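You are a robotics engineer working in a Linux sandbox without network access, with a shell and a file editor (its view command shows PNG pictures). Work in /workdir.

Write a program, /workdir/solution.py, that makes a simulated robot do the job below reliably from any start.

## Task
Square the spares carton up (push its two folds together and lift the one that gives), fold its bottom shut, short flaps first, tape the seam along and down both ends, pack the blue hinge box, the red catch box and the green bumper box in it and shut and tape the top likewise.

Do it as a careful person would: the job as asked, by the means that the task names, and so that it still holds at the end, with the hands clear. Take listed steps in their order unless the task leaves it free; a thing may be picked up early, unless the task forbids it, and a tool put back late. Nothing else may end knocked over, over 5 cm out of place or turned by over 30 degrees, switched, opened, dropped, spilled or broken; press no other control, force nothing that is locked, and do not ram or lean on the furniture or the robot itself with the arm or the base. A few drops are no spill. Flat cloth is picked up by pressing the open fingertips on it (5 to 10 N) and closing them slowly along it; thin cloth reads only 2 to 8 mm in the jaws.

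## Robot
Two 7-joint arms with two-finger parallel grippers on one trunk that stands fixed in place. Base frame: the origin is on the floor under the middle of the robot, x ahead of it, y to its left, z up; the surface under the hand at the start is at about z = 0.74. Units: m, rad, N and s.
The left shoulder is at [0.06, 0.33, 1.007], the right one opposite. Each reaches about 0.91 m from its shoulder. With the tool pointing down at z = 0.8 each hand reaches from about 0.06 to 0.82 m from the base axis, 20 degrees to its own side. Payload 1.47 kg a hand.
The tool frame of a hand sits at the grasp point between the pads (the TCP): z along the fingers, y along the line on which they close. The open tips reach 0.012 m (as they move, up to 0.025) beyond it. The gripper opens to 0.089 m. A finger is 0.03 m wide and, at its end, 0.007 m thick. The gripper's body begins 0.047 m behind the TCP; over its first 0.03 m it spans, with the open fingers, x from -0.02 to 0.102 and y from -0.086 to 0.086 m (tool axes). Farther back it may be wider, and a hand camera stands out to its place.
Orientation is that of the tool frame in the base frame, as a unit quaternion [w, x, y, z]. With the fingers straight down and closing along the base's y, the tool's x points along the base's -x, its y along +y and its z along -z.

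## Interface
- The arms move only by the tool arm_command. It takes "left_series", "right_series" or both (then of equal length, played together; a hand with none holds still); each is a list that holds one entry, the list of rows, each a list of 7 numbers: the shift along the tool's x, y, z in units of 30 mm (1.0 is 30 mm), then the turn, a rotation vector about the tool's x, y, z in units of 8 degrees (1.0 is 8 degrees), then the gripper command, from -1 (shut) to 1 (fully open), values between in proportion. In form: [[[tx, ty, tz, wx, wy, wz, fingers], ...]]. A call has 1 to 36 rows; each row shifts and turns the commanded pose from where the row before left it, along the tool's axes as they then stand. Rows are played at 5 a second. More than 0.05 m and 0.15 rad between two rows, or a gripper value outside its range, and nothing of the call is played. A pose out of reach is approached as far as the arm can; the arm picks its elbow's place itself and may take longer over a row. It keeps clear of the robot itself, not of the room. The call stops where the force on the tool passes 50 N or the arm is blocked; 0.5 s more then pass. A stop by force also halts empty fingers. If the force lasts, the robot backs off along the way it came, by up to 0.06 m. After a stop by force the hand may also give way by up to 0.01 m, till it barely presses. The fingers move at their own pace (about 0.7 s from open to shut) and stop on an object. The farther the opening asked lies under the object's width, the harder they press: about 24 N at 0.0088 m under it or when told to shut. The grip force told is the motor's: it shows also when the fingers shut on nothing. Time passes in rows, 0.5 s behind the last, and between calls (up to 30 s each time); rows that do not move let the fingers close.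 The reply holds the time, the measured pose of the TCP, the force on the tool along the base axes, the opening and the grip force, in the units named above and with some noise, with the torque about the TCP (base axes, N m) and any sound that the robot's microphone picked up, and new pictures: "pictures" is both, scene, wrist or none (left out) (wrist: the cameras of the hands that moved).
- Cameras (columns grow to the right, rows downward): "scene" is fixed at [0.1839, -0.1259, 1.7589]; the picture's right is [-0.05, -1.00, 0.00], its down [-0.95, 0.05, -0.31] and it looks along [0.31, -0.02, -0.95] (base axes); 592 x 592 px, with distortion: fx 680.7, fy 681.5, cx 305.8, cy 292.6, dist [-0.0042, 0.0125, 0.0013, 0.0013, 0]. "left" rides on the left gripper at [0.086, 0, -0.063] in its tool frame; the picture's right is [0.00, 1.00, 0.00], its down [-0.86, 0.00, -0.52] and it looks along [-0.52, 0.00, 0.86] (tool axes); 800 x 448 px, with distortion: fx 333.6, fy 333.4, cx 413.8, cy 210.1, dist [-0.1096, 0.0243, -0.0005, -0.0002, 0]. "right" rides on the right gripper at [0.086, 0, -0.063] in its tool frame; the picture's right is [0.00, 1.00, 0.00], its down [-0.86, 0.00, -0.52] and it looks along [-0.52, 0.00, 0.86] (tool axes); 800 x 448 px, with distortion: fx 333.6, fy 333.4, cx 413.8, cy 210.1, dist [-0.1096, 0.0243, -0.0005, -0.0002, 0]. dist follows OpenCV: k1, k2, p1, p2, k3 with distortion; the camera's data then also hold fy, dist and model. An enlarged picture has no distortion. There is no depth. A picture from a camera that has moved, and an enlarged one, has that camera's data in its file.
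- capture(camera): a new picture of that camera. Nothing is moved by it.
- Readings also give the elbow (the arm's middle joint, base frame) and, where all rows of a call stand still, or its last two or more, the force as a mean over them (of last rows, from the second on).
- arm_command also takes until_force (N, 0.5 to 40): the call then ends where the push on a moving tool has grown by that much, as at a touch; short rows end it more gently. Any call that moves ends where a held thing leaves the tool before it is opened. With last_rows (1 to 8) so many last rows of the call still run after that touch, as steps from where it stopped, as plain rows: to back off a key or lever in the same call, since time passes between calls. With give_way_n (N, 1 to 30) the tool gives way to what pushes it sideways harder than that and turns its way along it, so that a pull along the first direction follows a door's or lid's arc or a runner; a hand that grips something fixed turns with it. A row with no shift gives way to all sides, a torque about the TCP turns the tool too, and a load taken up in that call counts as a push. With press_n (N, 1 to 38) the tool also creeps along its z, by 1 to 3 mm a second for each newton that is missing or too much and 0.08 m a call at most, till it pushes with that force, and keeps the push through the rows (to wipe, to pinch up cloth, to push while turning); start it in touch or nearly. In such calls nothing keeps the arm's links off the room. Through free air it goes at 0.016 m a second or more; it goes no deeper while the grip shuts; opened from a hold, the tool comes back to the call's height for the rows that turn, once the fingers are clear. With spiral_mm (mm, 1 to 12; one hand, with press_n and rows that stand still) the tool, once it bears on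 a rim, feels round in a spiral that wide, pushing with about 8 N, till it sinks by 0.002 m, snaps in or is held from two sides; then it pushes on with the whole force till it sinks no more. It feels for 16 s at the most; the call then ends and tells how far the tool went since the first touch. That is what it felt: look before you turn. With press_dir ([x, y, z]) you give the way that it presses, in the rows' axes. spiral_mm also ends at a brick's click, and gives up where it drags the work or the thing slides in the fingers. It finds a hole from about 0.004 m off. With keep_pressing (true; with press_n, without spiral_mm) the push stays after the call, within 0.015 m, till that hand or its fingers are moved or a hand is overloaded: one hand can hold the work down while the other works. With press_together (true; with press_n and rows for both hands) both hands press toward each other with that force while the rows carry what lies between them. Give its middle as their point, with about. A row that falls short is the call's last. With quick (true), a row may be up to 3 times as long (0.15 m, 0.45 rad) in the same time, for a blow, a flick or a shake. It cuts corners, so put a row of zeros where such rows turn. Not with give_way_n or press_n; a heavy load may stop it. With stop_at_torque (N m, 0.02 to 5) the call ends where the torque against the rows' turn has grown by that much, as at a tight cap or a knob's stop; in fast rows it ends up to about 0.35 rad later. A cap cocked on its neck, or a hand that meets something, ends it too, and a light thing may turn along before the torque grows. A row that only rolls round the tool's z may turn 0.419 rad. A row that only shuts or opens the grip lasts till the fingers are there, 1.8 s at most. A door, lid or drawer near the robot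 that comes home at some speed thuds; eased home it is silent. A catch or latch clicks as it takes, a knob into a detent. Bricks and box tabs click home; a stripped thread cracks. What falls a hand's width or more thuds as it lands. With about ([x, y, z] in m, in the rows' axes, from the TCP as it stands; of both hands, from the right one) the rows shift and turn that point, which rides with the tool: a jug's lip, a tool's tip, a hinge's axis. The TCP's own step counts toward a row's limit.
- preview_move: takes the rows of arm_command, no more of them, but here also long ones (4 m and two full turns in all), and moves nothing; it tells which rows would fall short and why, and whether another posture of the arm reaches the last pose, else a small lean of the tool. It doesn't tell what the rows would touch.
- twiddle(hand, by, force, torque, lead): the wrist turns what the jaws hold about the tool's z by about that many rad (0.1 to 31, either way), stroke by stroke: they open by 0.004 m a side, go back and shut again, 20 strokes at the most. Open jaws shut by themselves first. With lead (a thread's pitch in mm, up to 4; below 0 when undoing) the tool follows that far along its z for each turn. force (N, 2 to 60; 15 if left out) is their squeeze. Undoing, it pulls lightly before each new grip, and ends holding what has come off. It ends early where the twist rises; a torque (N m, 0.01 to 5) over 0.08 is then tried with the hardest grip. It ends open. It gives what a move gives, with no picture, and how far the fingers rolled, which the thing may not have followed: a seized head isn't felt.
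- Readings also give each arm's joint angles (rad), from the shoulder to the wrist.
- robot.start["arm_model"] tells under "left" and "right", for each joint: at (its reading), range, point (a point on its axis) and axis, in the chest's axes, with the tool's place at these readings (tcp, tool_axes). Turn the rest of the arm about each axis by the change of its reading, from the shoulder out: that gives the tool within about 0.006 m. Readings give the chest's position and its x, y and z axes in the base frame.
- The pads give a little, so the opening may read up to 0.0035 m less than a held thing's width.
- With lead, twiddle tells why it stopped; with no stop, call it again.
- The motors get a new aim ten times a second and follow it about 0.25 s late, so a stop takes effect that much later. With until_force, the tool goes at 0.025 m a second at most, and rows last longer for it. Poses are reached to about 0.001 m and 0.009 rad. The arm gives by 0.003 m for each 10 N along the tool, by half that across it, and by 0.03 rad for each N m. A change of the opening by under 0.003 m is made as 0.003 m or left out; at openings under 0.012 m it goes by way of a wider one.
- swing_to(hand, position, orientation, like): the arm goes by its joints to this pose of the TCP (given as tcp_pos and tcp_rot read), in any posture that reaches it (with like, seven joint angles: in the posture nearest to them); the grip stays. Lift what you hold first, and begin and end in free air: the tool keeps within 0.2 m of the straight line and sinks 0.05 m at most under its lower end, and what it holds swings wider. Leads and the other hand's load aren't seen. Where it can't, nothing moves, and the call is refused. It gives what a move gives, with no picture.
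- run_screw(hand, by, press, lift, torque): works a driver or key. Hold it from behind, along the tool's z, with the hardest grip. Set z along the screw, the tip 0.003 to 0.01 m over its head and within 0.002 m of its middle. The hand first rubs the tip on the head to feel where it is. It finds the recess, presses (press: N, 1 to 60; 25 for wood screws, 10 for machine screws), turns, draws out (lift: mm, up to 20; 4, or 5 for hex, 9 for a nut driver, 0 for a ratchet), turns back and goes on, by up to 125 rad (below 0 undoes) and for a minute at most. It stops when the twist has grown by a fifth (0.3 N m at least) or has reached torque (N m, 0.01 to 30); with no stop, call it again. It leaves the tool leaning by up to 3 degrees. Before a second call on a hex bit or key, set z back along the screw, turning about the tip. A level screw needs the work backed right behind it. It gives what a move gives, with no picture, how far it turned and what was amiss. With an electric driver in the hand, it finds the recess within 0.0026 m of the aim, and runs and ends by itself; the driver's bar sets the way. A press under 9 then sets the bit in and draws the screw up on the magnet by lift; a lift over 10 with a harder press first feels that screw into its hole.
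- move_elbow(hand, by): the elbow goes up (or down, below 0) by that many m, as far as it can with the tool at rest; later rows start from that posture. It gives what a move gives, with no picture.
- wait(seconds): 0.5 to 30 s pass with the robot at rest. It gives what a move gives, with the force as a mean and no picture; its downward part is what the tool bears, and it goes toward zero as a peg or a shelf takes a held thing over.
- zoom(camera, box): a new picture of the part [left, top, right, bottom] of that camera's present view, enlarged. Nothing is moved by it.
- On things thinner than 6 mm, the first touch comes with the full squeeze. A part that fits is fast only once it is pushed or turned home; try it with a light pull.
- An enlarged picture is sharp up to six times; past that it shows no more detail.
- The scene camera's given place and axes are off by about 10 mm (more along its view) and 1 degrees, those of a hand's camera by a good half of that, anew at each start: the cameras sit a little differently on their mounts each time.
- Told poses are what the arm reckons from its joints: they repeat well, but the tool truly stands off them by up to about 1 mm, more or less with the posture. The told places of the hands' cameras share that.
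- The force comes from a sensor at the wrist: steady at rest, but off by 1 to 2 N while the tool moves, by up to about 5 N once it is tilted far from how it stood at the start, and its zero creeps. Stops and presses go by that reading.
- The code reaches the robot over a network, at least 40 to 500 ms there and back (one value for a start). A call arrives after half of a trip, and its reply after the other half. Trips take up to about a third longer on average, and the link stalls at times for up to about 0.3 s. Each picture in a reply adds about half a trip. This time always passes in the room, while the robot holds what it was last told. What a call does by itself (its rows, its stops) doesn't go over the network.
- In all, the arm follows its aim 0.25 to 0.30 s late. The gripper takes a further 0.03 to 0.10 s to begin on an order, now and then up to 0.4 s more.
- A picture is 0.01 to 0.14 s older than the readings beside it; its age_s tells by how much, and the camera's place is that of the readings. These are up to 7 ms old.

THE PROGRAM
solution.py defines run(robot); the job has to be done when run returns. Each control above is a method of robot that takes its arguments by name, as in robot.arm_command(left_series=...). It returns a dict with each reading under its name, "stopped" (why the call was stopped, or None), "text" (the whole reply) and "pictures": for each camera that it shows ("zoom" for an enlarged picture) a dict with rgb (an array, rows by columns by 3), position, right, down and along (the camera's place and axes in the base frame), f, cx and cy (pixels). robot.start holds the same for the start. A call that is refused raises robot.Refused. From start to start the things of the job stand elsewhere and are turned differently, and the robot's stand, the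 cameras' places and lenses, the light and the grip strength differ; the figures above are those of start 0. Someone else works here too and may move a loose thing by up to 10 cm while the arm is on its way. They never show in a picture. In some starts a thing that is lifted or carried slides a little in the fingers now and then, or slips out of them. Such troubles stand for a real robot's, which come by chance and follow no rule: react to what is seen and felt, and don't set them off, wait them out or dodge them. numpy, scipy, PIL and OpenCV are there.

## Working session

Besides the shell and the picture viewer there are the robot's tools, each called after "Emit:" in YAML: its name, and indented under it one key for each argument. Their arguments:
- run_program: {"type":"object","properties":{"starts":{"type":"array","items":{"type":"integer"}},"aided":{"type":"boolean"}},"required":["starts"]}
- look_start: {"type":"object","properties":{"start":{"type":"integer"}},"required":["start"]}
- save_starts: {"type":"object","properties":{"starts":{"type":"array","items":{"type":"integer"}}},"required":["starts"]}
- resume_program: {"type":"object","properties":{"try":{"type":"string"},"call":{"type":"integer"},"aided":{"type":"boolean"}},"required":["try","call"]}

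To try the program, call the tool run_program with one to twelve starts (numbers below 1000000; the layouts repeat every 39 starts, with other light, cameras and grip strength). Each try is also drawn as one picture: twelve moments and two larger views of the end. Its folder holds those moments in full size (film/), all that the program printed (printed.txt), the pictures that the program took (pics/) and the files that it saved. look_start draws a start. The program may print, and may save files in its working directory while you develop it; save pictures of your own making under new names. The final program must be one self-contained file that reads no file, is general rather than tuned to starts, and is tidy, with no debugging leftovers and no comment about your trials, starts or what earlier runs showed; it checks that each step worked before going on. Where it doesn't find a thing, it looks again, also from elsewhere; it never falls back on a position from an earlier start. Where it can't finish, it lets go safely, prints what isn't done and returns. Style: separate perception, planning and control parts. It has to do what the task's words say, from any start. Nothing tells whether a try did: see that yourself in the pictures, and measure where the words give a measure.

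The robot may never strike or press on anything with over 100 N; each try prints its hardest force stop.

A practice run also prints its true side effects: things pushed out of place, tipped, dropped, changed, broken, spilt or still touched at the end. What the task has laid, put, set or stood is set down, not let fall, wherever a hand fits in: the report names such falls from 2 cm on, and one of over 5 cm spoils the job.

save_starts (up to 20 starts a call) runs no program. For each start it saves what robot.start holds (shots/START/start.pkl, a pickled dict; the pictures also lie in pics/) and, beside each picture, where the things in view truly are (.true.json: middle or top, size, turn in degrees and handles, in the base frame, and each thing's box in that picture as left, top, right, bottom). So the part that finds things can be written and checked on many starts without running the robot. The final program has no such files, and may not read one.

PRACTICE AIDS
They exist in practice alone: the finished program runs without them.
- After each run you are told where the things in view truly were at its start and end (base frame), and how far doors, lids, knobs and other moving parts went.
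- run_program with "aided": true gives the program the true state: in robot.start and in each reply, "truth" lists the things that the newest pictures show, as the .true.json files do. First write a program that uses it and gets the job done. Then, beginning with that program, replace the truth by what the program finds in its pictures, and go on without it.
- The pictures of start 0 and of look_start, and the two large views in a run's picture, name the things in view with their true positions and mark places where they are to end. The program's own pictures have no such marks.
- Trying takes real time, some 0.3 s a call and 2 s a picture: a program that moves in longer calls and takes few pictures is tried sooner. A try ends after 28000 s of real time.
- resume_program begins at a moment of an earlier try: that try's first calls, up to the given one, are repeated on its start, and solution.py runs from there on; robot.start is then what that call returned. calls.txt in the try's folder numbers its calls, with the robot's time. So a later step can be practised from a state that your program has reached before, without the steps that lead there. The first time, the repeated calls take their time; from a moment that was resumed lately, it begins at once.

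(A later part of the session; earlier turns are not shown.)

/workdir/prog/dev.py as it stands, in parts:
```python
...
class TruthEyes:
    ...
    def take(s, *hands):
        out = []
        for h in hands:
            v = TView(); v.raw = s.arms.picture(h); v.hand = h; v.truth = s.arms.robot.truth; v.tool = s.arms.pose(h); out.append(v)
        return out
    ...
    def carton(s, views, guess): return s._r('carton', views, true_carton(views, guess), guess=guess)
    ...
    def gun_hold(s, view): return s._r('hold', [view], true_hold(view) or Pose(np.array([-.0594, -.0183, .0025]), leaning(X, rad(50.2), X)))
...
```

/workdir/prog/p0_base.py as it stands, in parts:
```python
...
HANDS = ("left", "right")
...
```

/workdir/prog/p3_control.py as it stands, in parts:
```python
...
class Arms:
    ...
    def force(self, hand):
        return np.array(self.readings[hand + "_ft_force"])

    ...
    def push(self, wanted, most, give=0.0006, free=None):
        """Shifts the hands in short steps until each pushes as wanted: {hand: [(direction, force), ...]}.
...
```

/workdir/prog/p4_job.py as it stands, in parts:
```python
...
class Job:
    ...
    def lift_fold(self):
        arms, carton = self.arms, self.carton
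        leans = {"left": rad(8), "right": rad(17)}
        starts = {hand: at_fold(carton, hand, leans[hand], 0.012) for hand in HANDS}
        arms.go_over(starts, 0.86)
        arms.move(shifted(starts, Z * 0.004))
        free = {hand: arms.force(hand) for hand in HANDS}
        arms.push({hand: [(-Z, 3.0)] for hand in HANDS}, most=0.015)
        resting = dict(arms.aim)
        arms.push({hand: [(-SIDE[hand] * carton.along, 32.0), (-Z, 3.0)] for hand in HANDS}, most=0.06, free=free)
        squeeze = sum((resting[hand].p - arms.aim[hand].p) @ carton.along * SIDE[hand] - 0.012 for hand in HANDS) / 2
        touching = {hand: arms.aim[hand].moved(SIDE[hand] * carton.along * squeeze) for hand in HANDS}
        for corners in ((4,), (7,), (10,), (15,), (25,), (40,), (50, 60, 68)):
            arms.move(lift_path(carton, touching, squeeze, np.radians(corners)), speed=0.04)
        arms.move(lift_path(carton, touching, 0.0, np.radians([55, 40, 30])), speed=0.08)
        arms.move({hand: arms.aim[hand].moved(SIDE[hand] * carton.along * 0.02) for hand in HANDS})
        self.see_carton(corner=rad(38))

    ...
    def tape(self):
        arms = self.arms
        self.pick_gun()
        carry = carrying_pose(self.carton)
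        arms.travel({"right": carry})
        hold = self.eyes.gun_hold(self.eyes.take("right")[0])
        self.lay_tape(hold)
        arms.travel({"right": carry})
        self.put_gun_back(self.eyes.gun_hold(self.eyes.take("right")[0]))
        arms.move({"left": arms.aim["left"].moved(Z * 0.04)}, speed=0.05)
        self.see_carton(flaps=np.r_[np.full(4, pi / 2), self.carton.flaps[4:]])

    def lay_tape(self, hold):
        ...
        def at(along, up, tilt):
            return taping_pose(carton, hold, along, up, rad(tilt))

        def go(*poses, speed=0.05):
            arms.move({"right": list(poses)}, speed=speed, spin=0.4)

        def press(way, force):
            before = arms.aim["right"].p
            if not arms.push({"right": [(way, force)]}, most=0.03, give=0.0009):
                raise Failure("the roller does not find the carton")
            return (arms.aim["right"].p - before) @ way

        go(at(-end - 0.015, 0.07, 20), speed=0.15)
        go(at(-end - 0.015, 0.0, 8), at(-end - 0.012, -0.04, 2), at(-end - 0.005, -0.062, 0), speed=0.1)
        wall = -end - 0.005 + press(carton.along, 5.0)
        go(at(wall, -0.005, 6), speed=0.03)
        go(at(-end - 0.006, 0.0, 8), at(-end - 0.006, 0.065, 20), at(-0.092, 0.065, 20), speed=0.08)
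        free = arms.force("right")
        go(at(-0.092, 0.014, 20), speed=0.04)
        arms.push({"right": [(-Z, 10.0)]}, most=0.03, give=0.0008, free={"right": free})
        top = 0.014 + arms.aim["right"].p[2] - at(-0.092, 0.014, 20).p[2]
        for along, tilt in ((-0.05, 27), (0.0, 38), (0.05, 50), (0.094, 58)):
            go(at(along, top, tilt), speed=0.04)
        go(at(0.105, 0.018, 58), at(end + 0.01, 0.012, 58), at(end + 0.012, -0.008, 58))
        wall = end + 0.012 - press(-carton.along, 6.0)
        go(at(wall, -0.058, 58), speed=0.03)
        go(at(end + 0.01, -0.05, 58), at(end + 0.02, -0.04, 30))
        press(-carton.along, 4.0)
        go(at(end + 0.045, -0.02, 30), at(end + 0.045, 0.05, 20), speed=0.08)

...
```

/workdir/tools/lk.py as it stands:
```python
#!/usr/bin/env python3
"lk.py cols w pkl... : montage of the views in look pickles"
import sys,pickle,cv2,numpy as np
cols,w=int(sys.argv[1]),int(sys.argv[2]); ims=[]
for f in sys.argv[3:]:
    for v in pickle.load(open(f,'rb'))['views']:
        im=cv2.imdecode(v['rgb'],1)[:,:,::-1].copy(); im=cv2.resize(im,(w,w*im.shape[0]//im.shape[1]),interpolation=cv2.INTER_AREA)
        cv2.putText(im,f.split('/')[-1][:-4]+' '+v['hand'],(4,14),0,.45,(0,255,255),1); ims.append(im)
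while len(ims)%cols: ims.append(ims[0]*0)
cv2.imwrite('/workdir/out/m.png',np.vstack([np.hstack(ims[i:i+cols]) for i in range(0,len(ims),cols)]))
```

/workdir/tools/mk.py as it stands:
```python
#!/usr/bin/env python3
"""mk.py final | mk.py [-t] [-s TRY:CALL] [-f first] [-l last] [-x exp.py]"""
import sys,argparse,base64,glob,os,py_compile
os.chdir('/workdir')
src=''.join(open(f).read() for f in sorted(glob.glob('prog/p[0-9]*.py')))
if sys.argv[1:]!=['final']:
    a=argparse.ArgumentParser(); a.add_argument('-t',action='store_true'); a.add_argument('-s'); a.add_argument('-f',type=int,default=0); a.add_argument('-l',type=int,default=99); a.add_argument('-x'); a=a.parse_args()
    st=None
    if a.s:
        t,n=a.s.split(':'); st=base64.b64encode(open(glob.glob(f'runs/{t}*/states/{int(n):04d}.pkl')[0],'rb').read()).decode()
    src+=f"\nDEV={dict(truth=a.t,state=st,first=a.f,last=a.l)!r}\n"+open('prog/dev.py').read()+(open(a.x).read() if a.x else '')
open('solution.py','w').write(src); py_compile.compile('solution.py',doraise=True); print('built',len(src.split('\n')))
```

View /workdir/out/a.png

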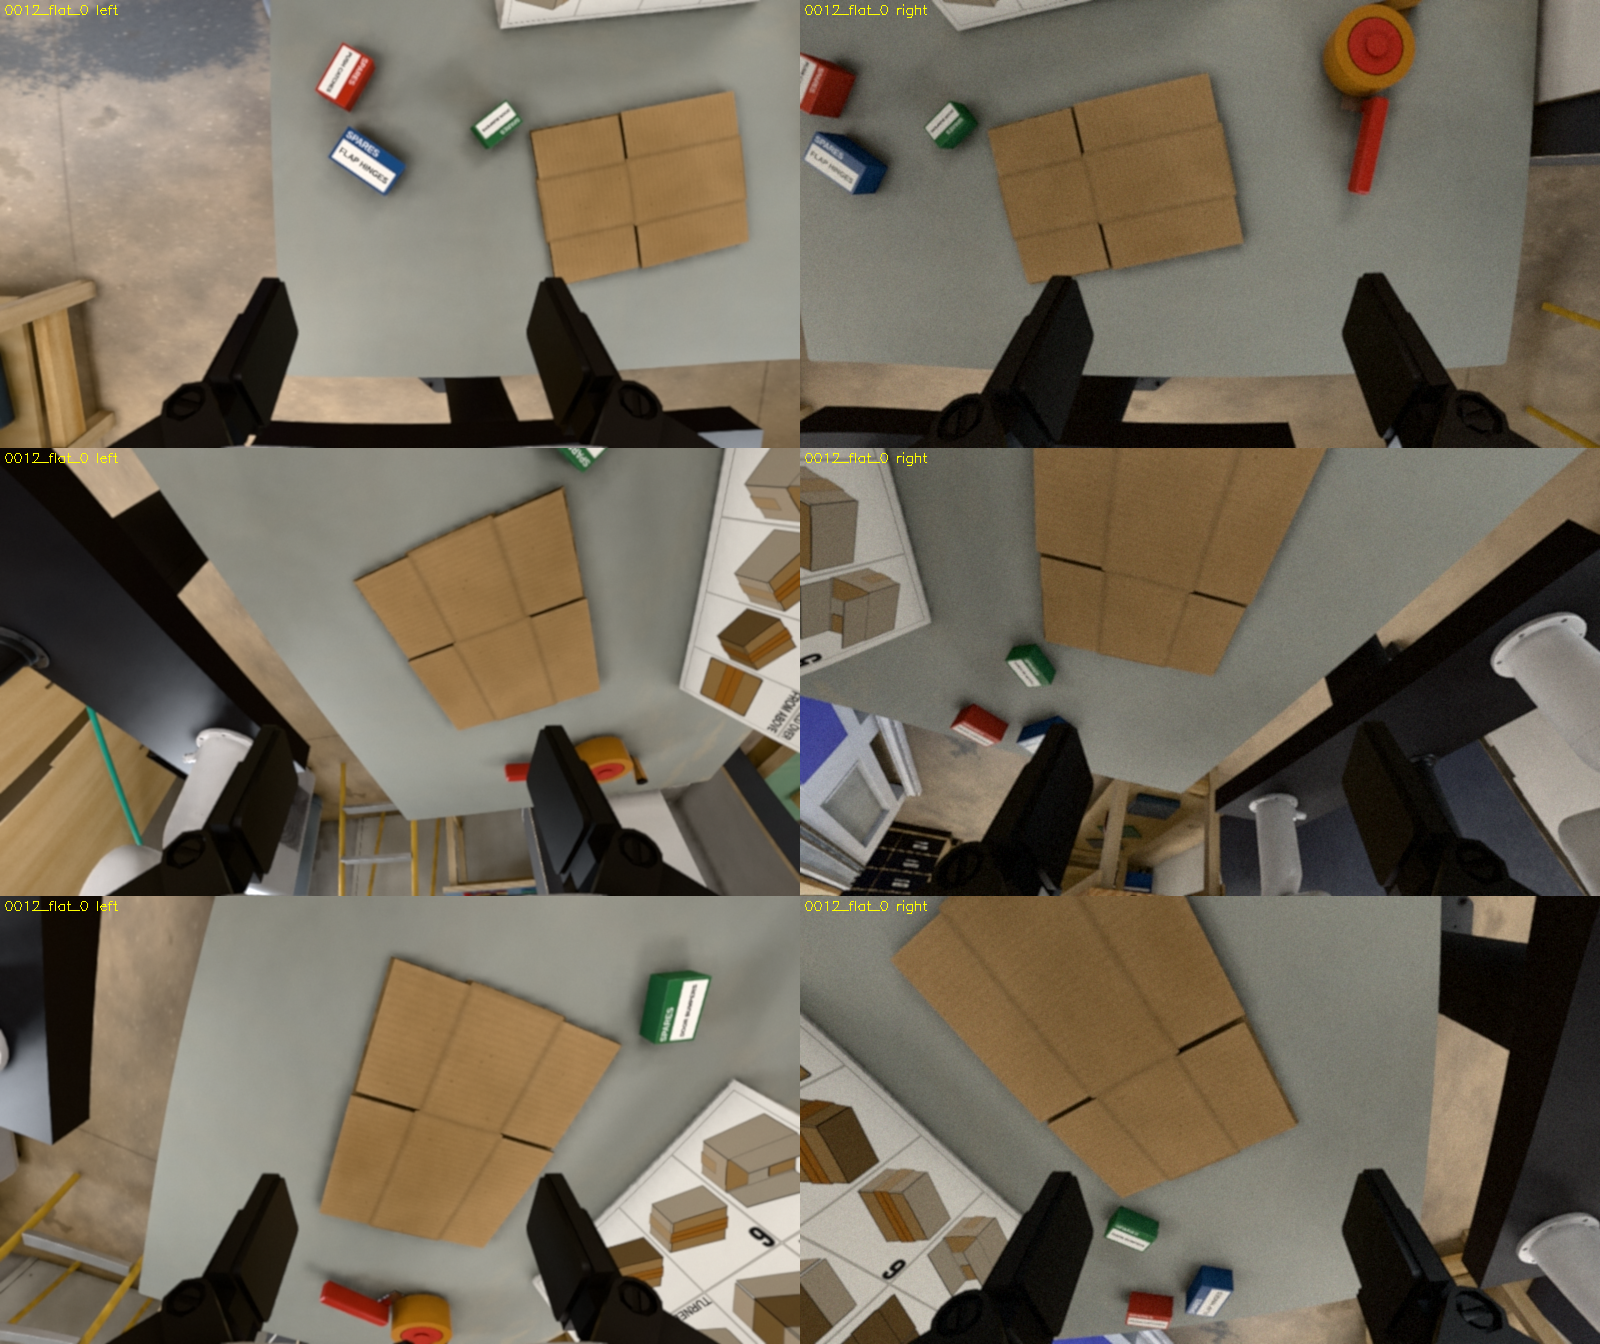

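View /workdir/out/m.png

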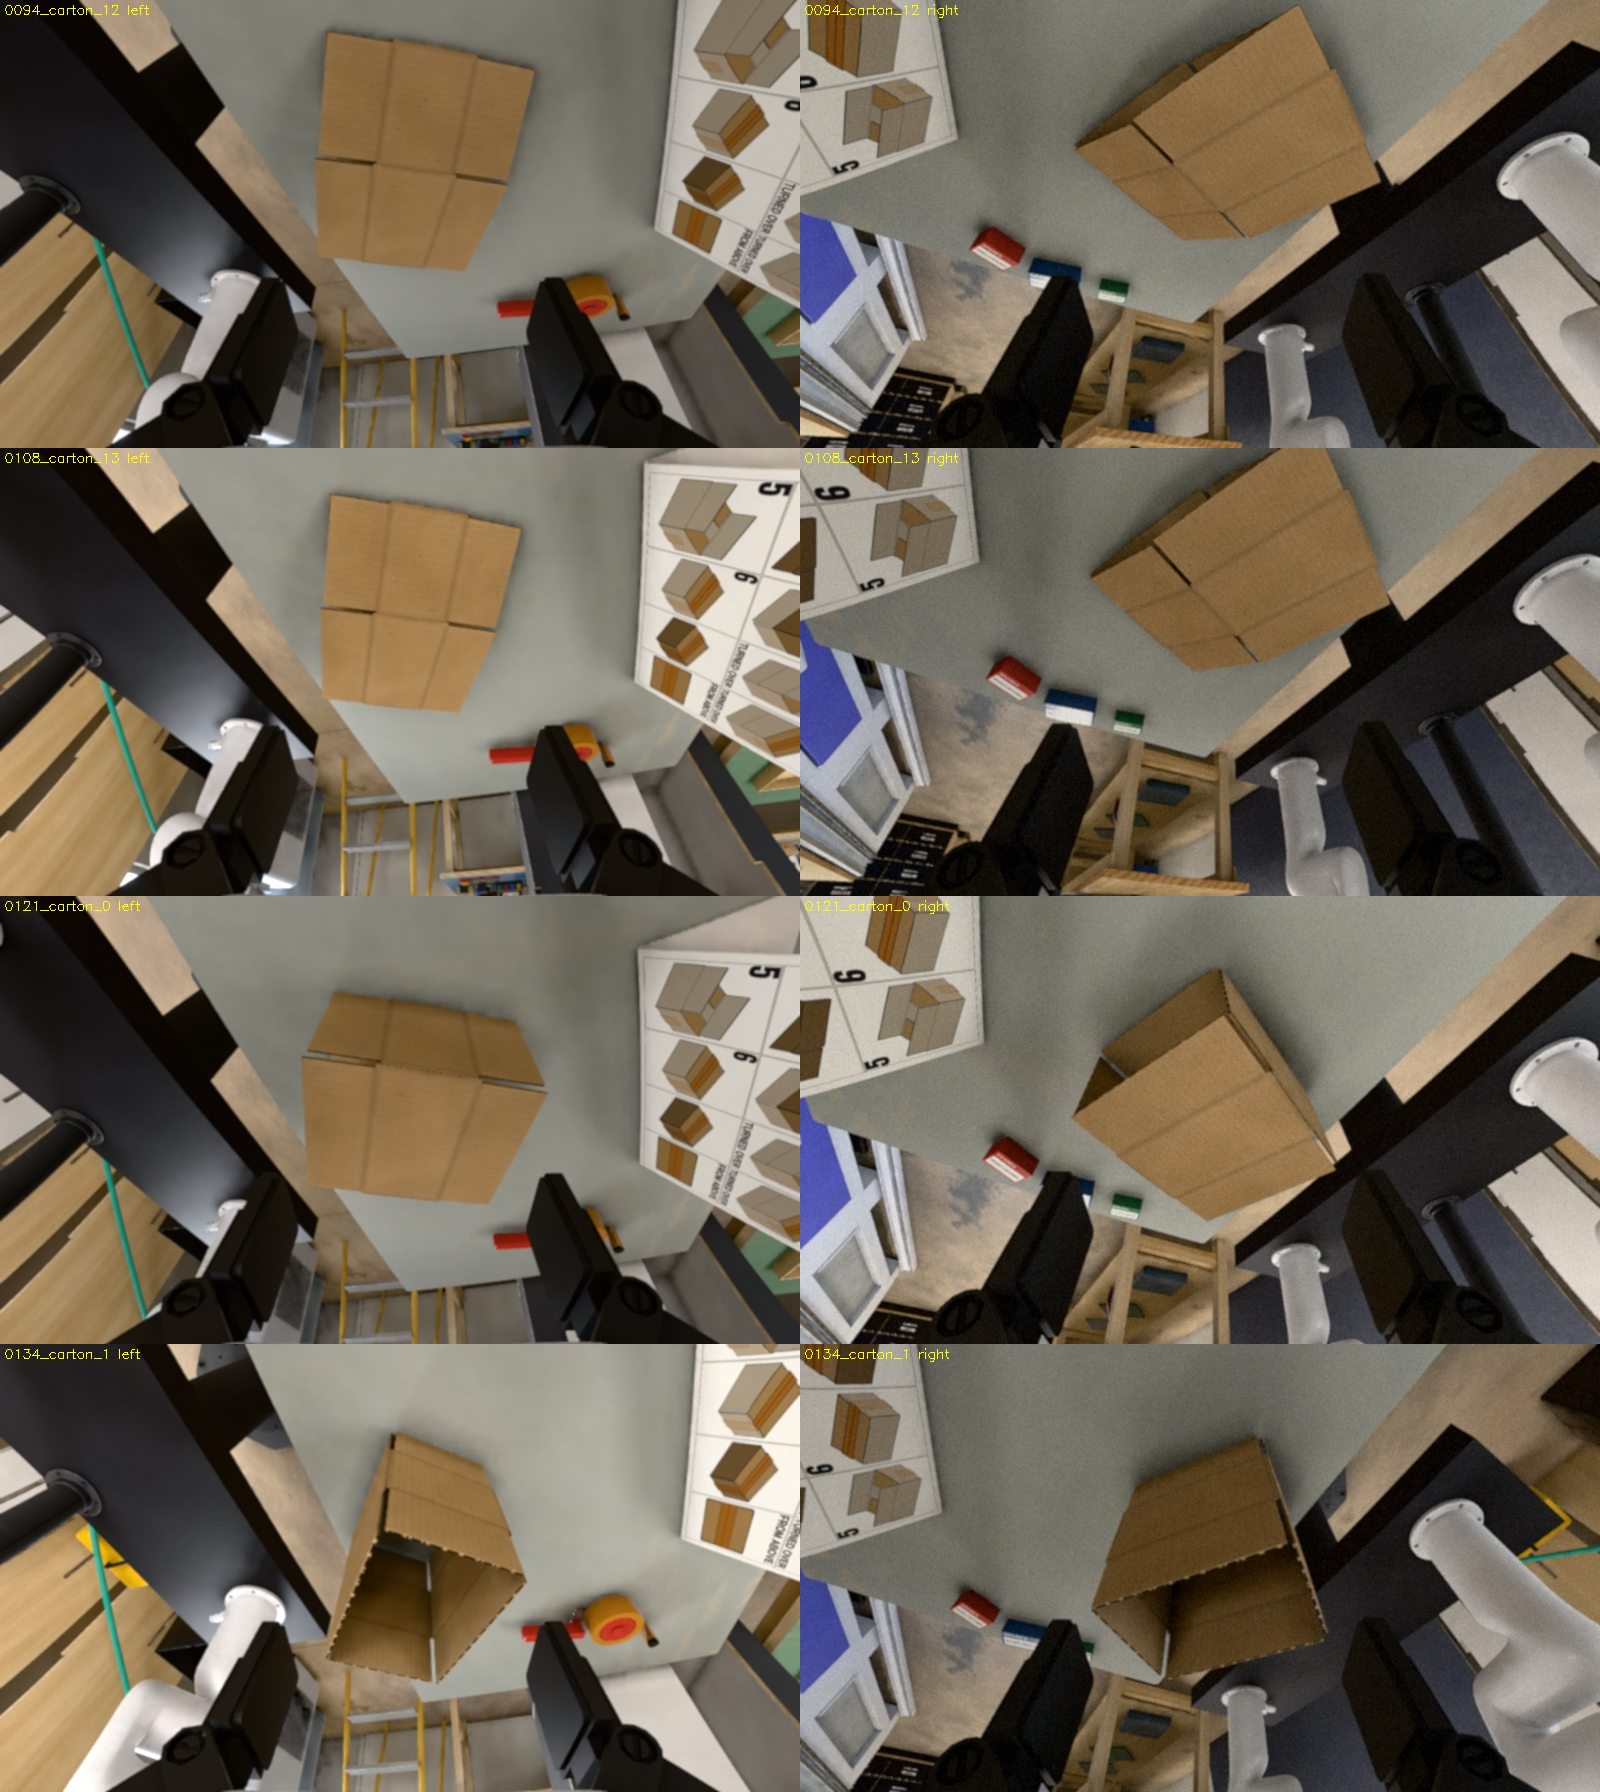

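```bash
cd /workdir; tools/lk.py 3 640 runs/042*/looks/0143*.pkl runs/044*/looks/{0161,0164,0170,0212,0224,0237,0251}_*.pkl; cp out/m.png out/a.png; tools/lk.py 3 640 runs/048*/looks/*.pkl
```

```text
(no output)
```

View /workdir/out/a.png

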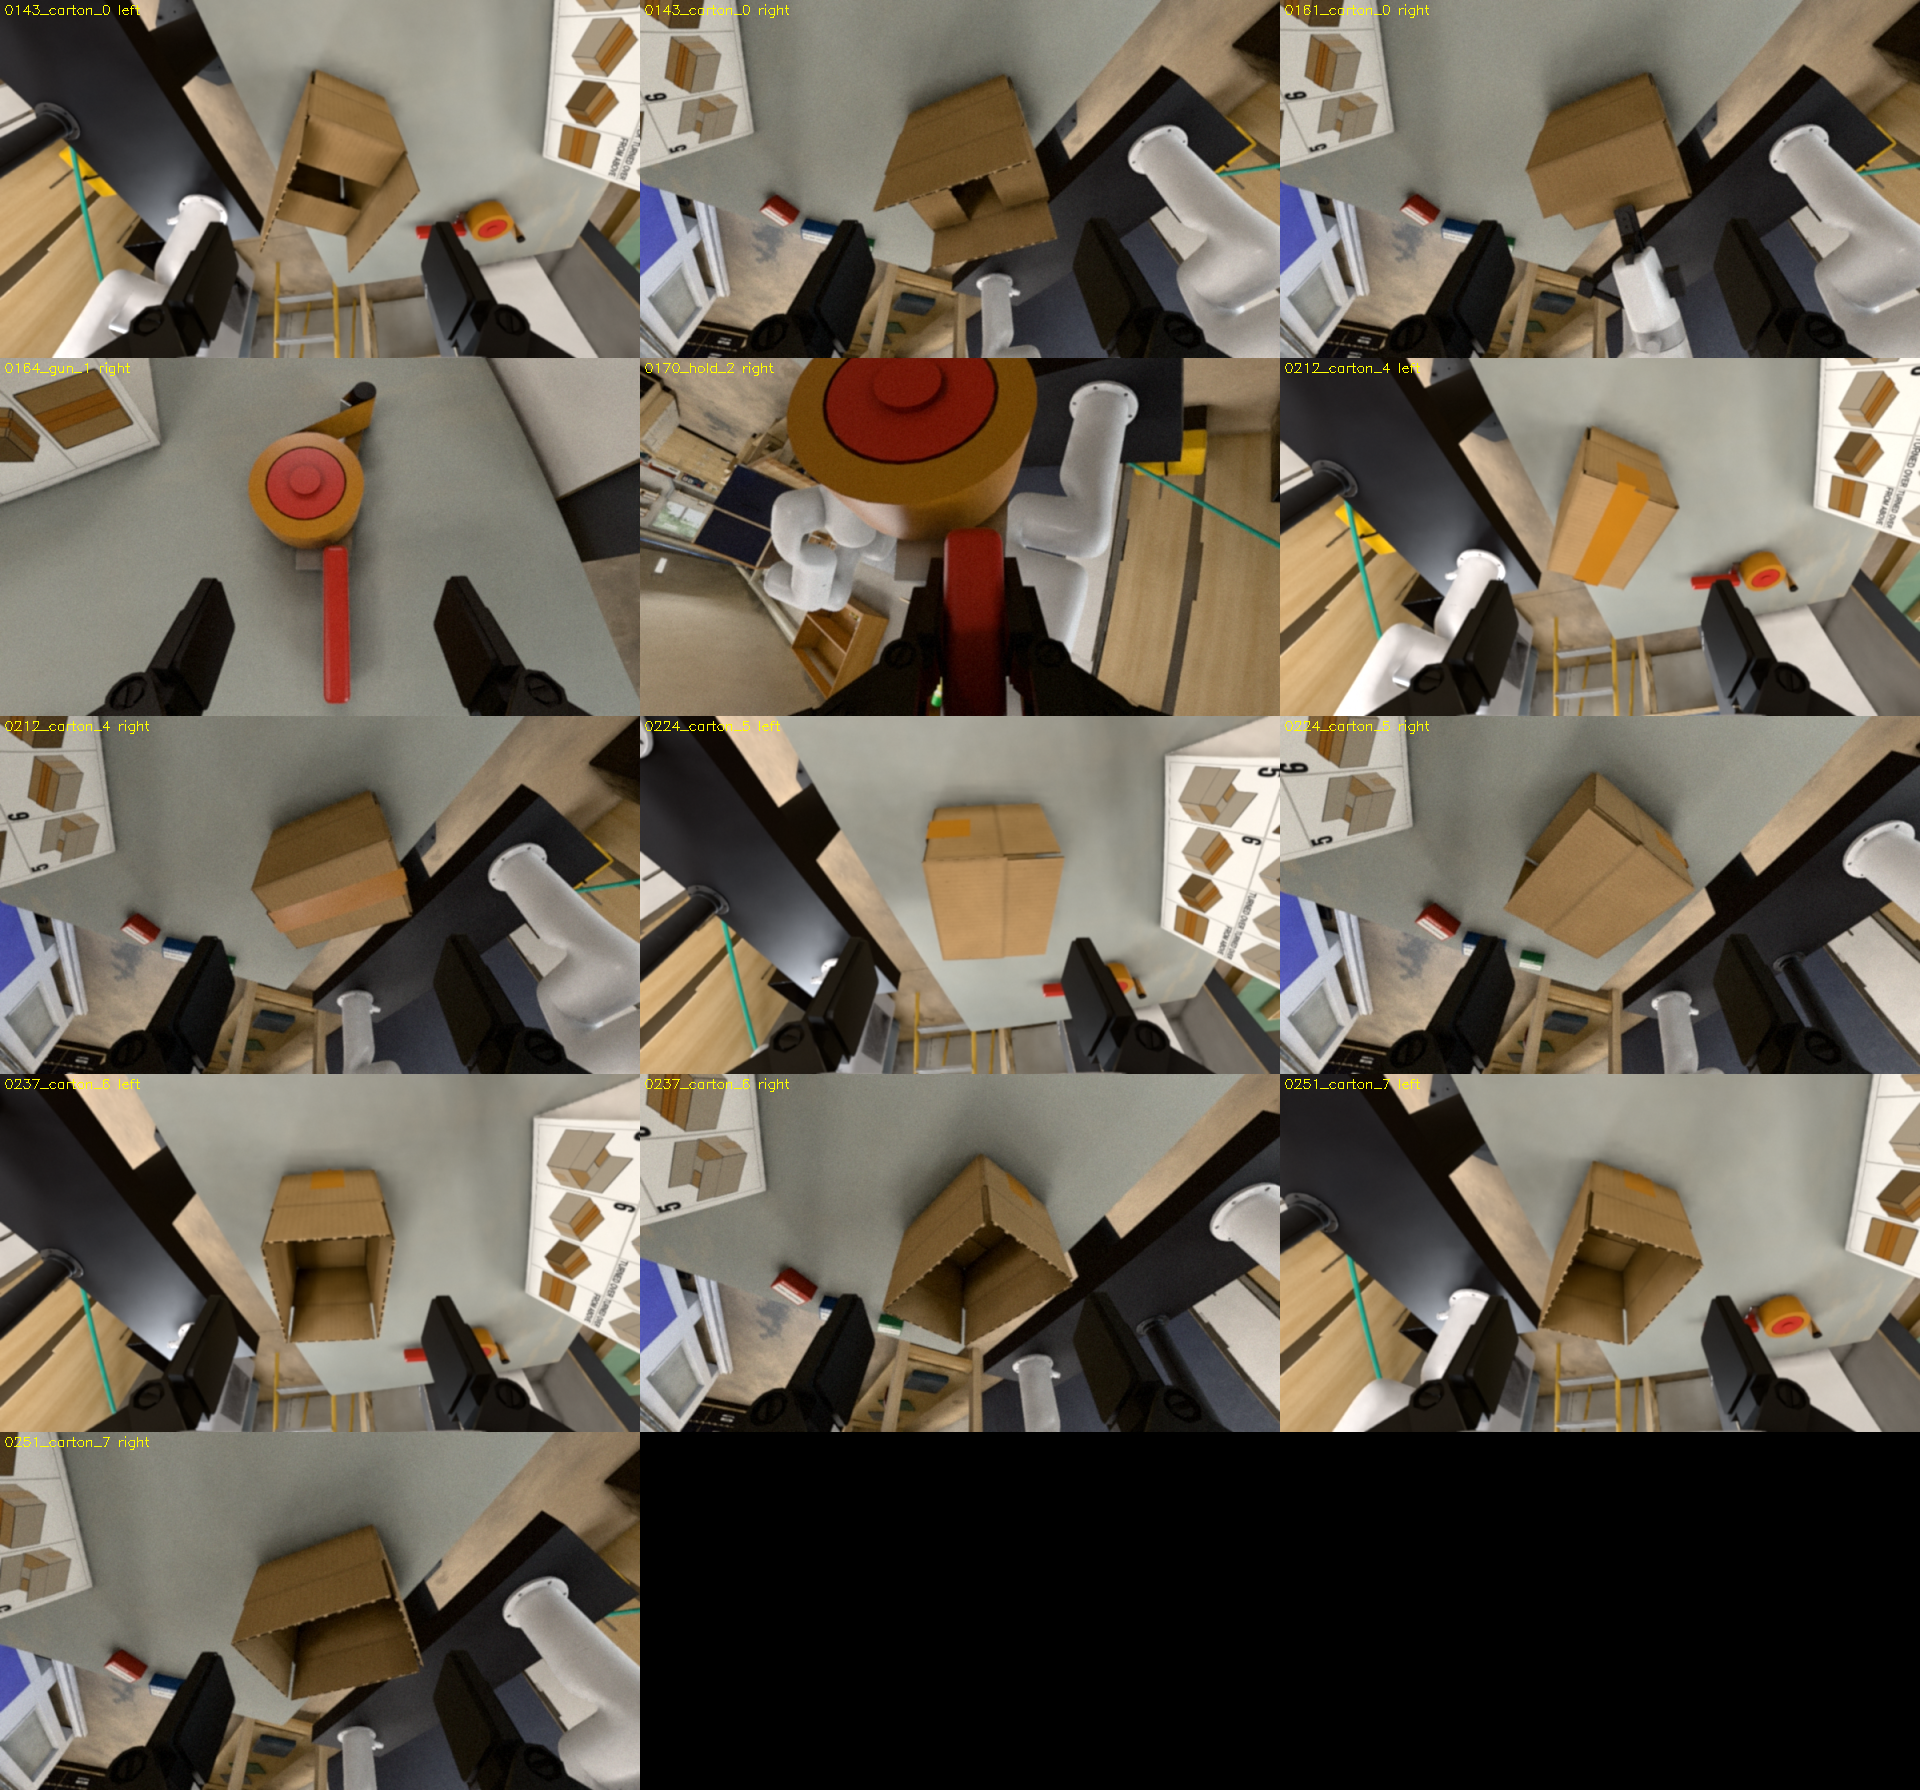

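View /workdir/out/m.png

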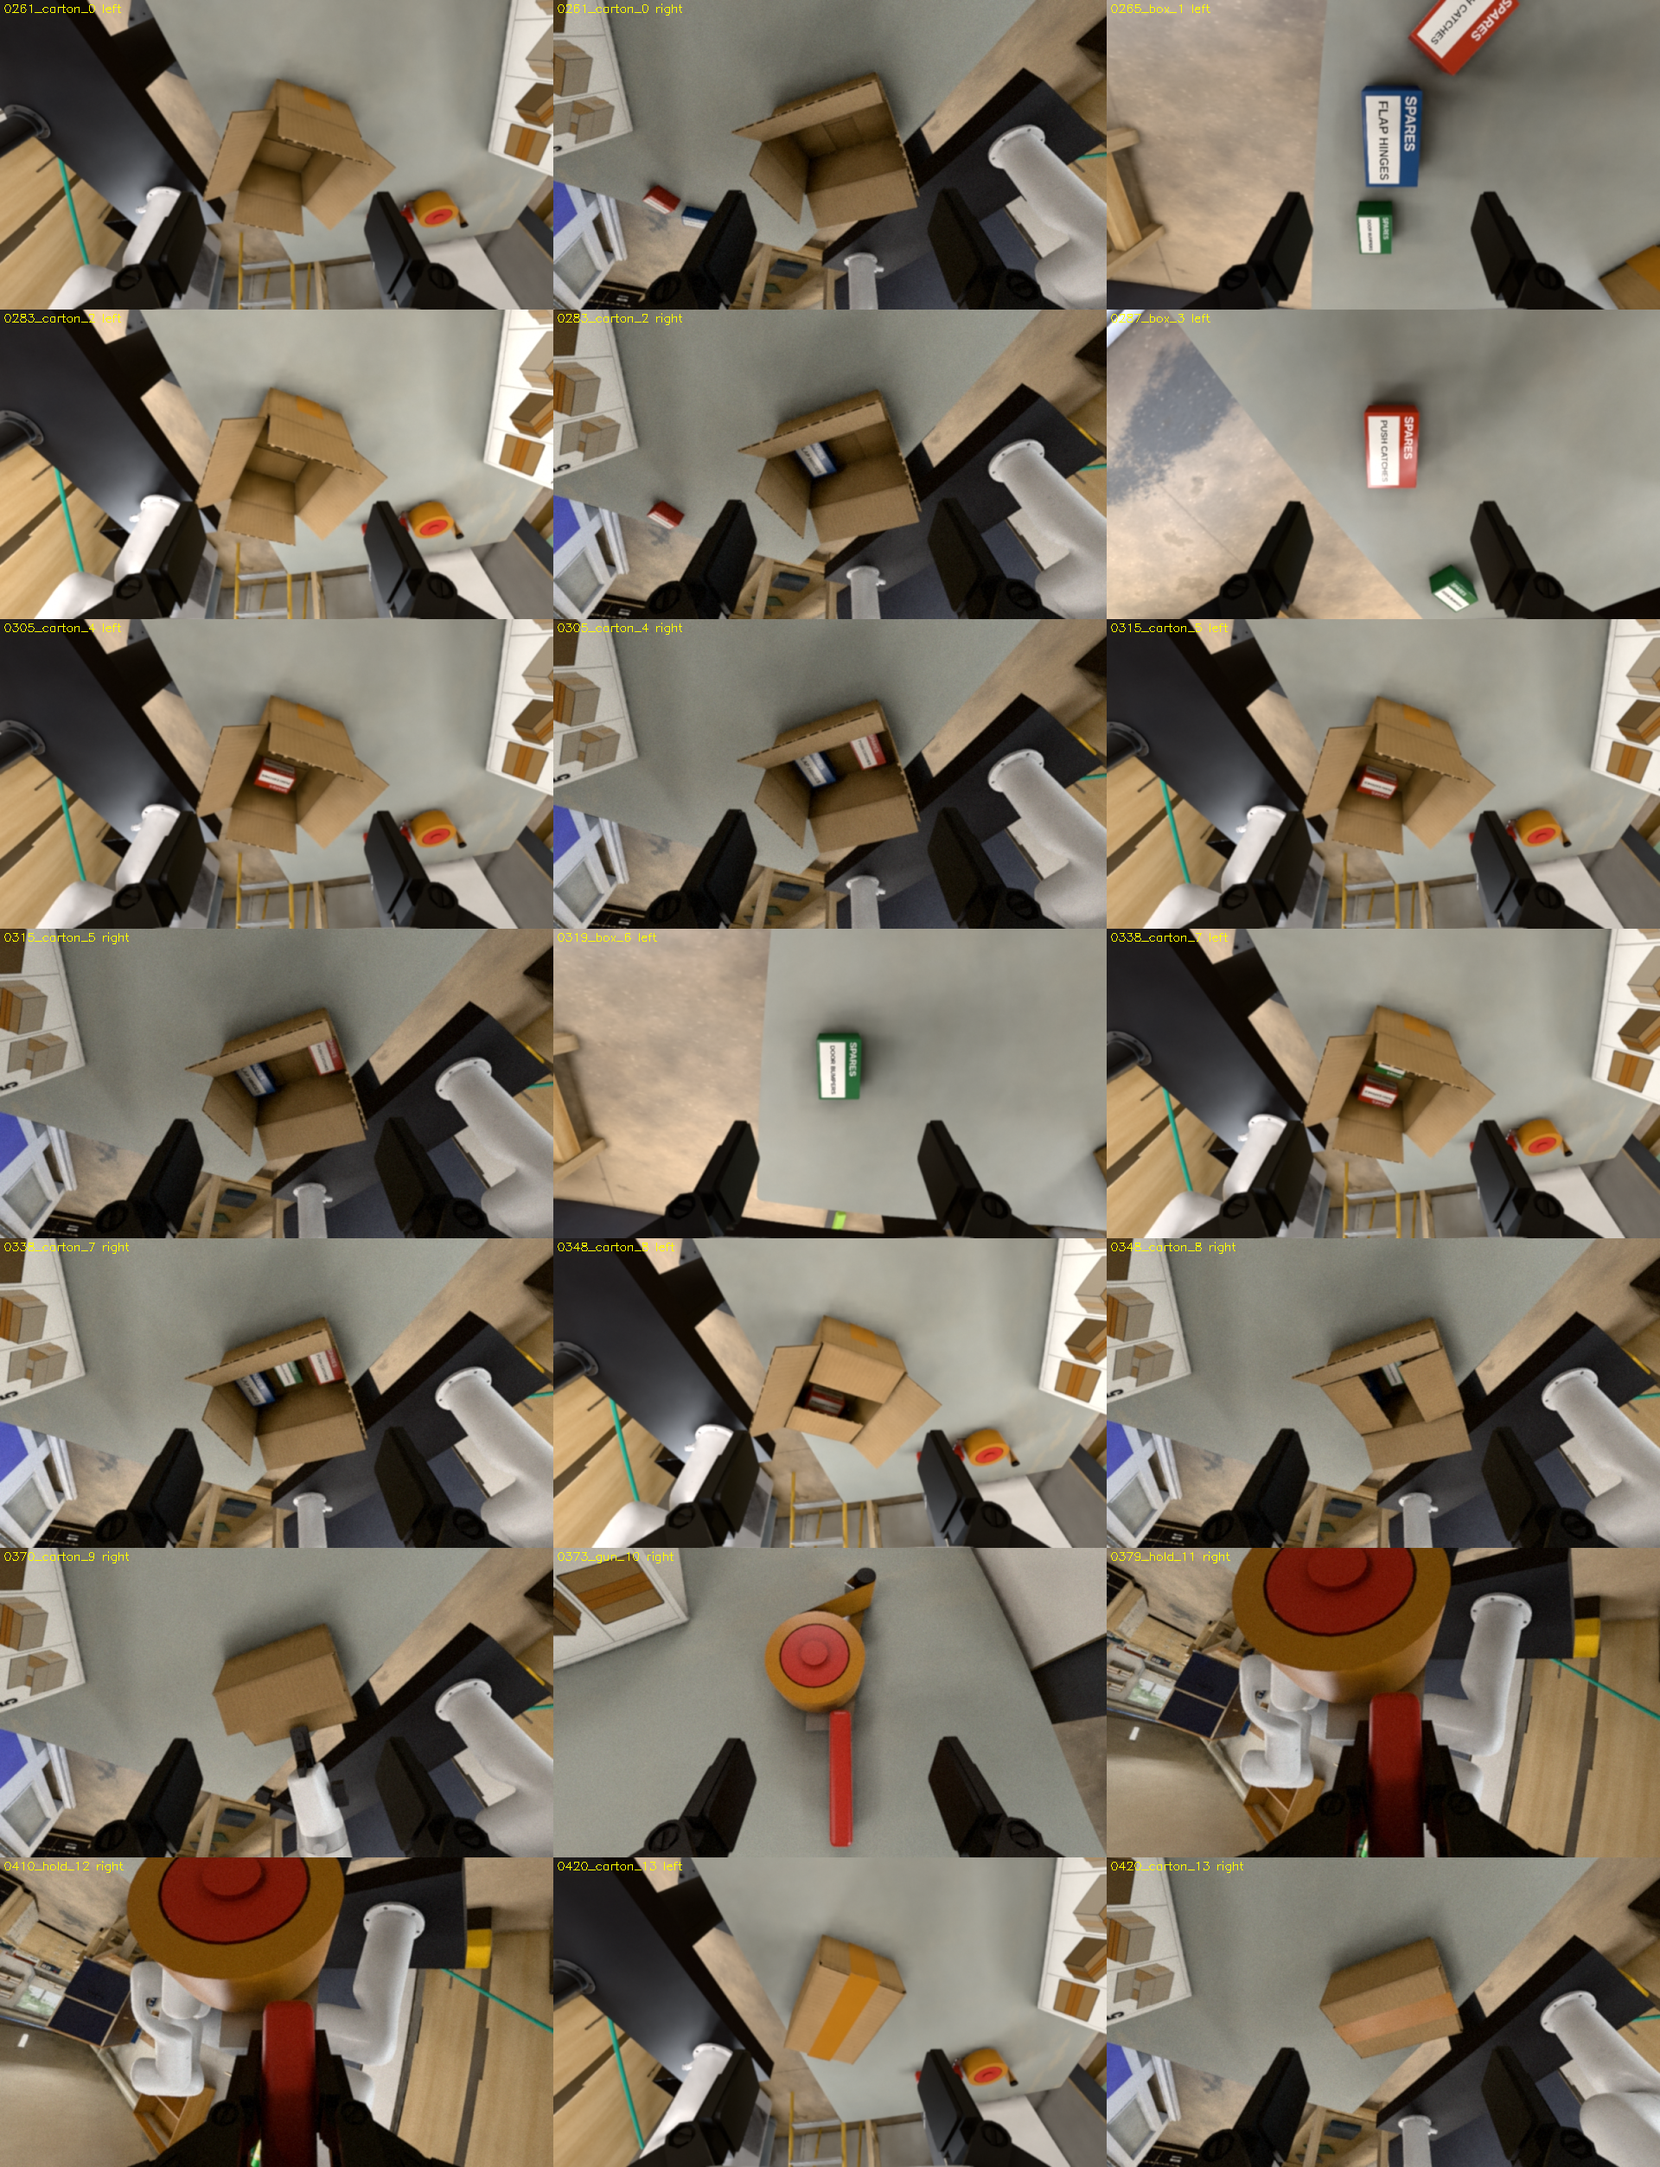

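```bash
cd /workdir; python3 - <<'E'
import re
s=open('prog/p4_job.py').read()
s=s.replace("at(-end - 0.012, -0.04, 2), at(-end - 0.005, -0.062, 0)","at(-end - 0.012, -0.03, 2), at(-end - 0.005, -0.044, 0)")
s=s.replace("go(at(wall, -0.058, 58), speed=0.03)\n        go(at(end + 0.01, -0.05, 58),","go(at(wall, -0.043, 58), speed=0.03)\n        go(at(end + 0.01, -0.042, 58),")
s=s.replace("""        hold = self.eyes.gun_hold(self.eyes.take("right")[0])
        self.lay_tape(hold)""","""        hold = self.eyes.gun_hold(self.eyes.take("right")[0])
        arms.push({"left": [(-Z, 20.0), (self.carton.across, 0.0)]}, most=0.03, free=self.free)
        self.lay_tape(hold)""")
s=s.replace("""        free = {hand: arms.force(hand) for hand in HANDS}

        def arc""","""        free = self.free = {hand: arms.force(hand) for hand in HANDS}

        def arc""")
open('prog/p4_job.py','w').write(s)
E
tools/mk.py -t; python3 - <<'E'
import json,glob
import numpy as np
for n in (0,1,5):
    t=json.load(open(f'/workdir/shots/{n}/pics/000_scene.true.json'))
    print(n, type(t), [ (x['name'], x.get('top')) for x in (t if isinstance(t,list) else t['things'])][:30])
E
```

```text
built 1320
0 <class 'dict'> [('blue hinge box', None), ('spares carton inside', [0.468, -0.13, 0.813]), ('red catch box', None), ('green bumper box', None), ('spares carton left top flap', None), ('spares carton front top flap', None), ('spares carton left wall', None), ('spares carton back top flap', None), ('spares carton back wall', None), ('spares carton left bottom flap', None), ('spares carton back bottom flap', None), ('spares carton front bottom flap', None)]
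1 <class 'dict'> [('spares carton', None), ('blue hinge box', None), ('spares carton inside', [0.546, -0.121, 0.813]), ('red catch box', None), ('green bumper box', None), ('spares carton back bottom flap', None), ('spares carton front bottom flap', None), ('spares carton left bottom flap', None), ('spares carton back wall', None), ('spares carton left wall', None), ('spares carton left top flap', None), ('spares carton back top flap', None), ('spares carton front top flap', None)]
5 <class 'dict'> [('spares carton', None), ('blue hinge box', None), ('spares carton inside', [0.552, -0.077, 0.813]), ('red catch box', None), ('green bumper box', None), ('spares carton back bottom flap', None), ('spares carton front bottom flap', None), ('spares carton left bottom flap', None), ('spares carton back wall', None), ('spares carton left wall', None), ('spares carton back top flap', None), ('spares carton front top flap', None), ('spares carton left top flap', None)]
```

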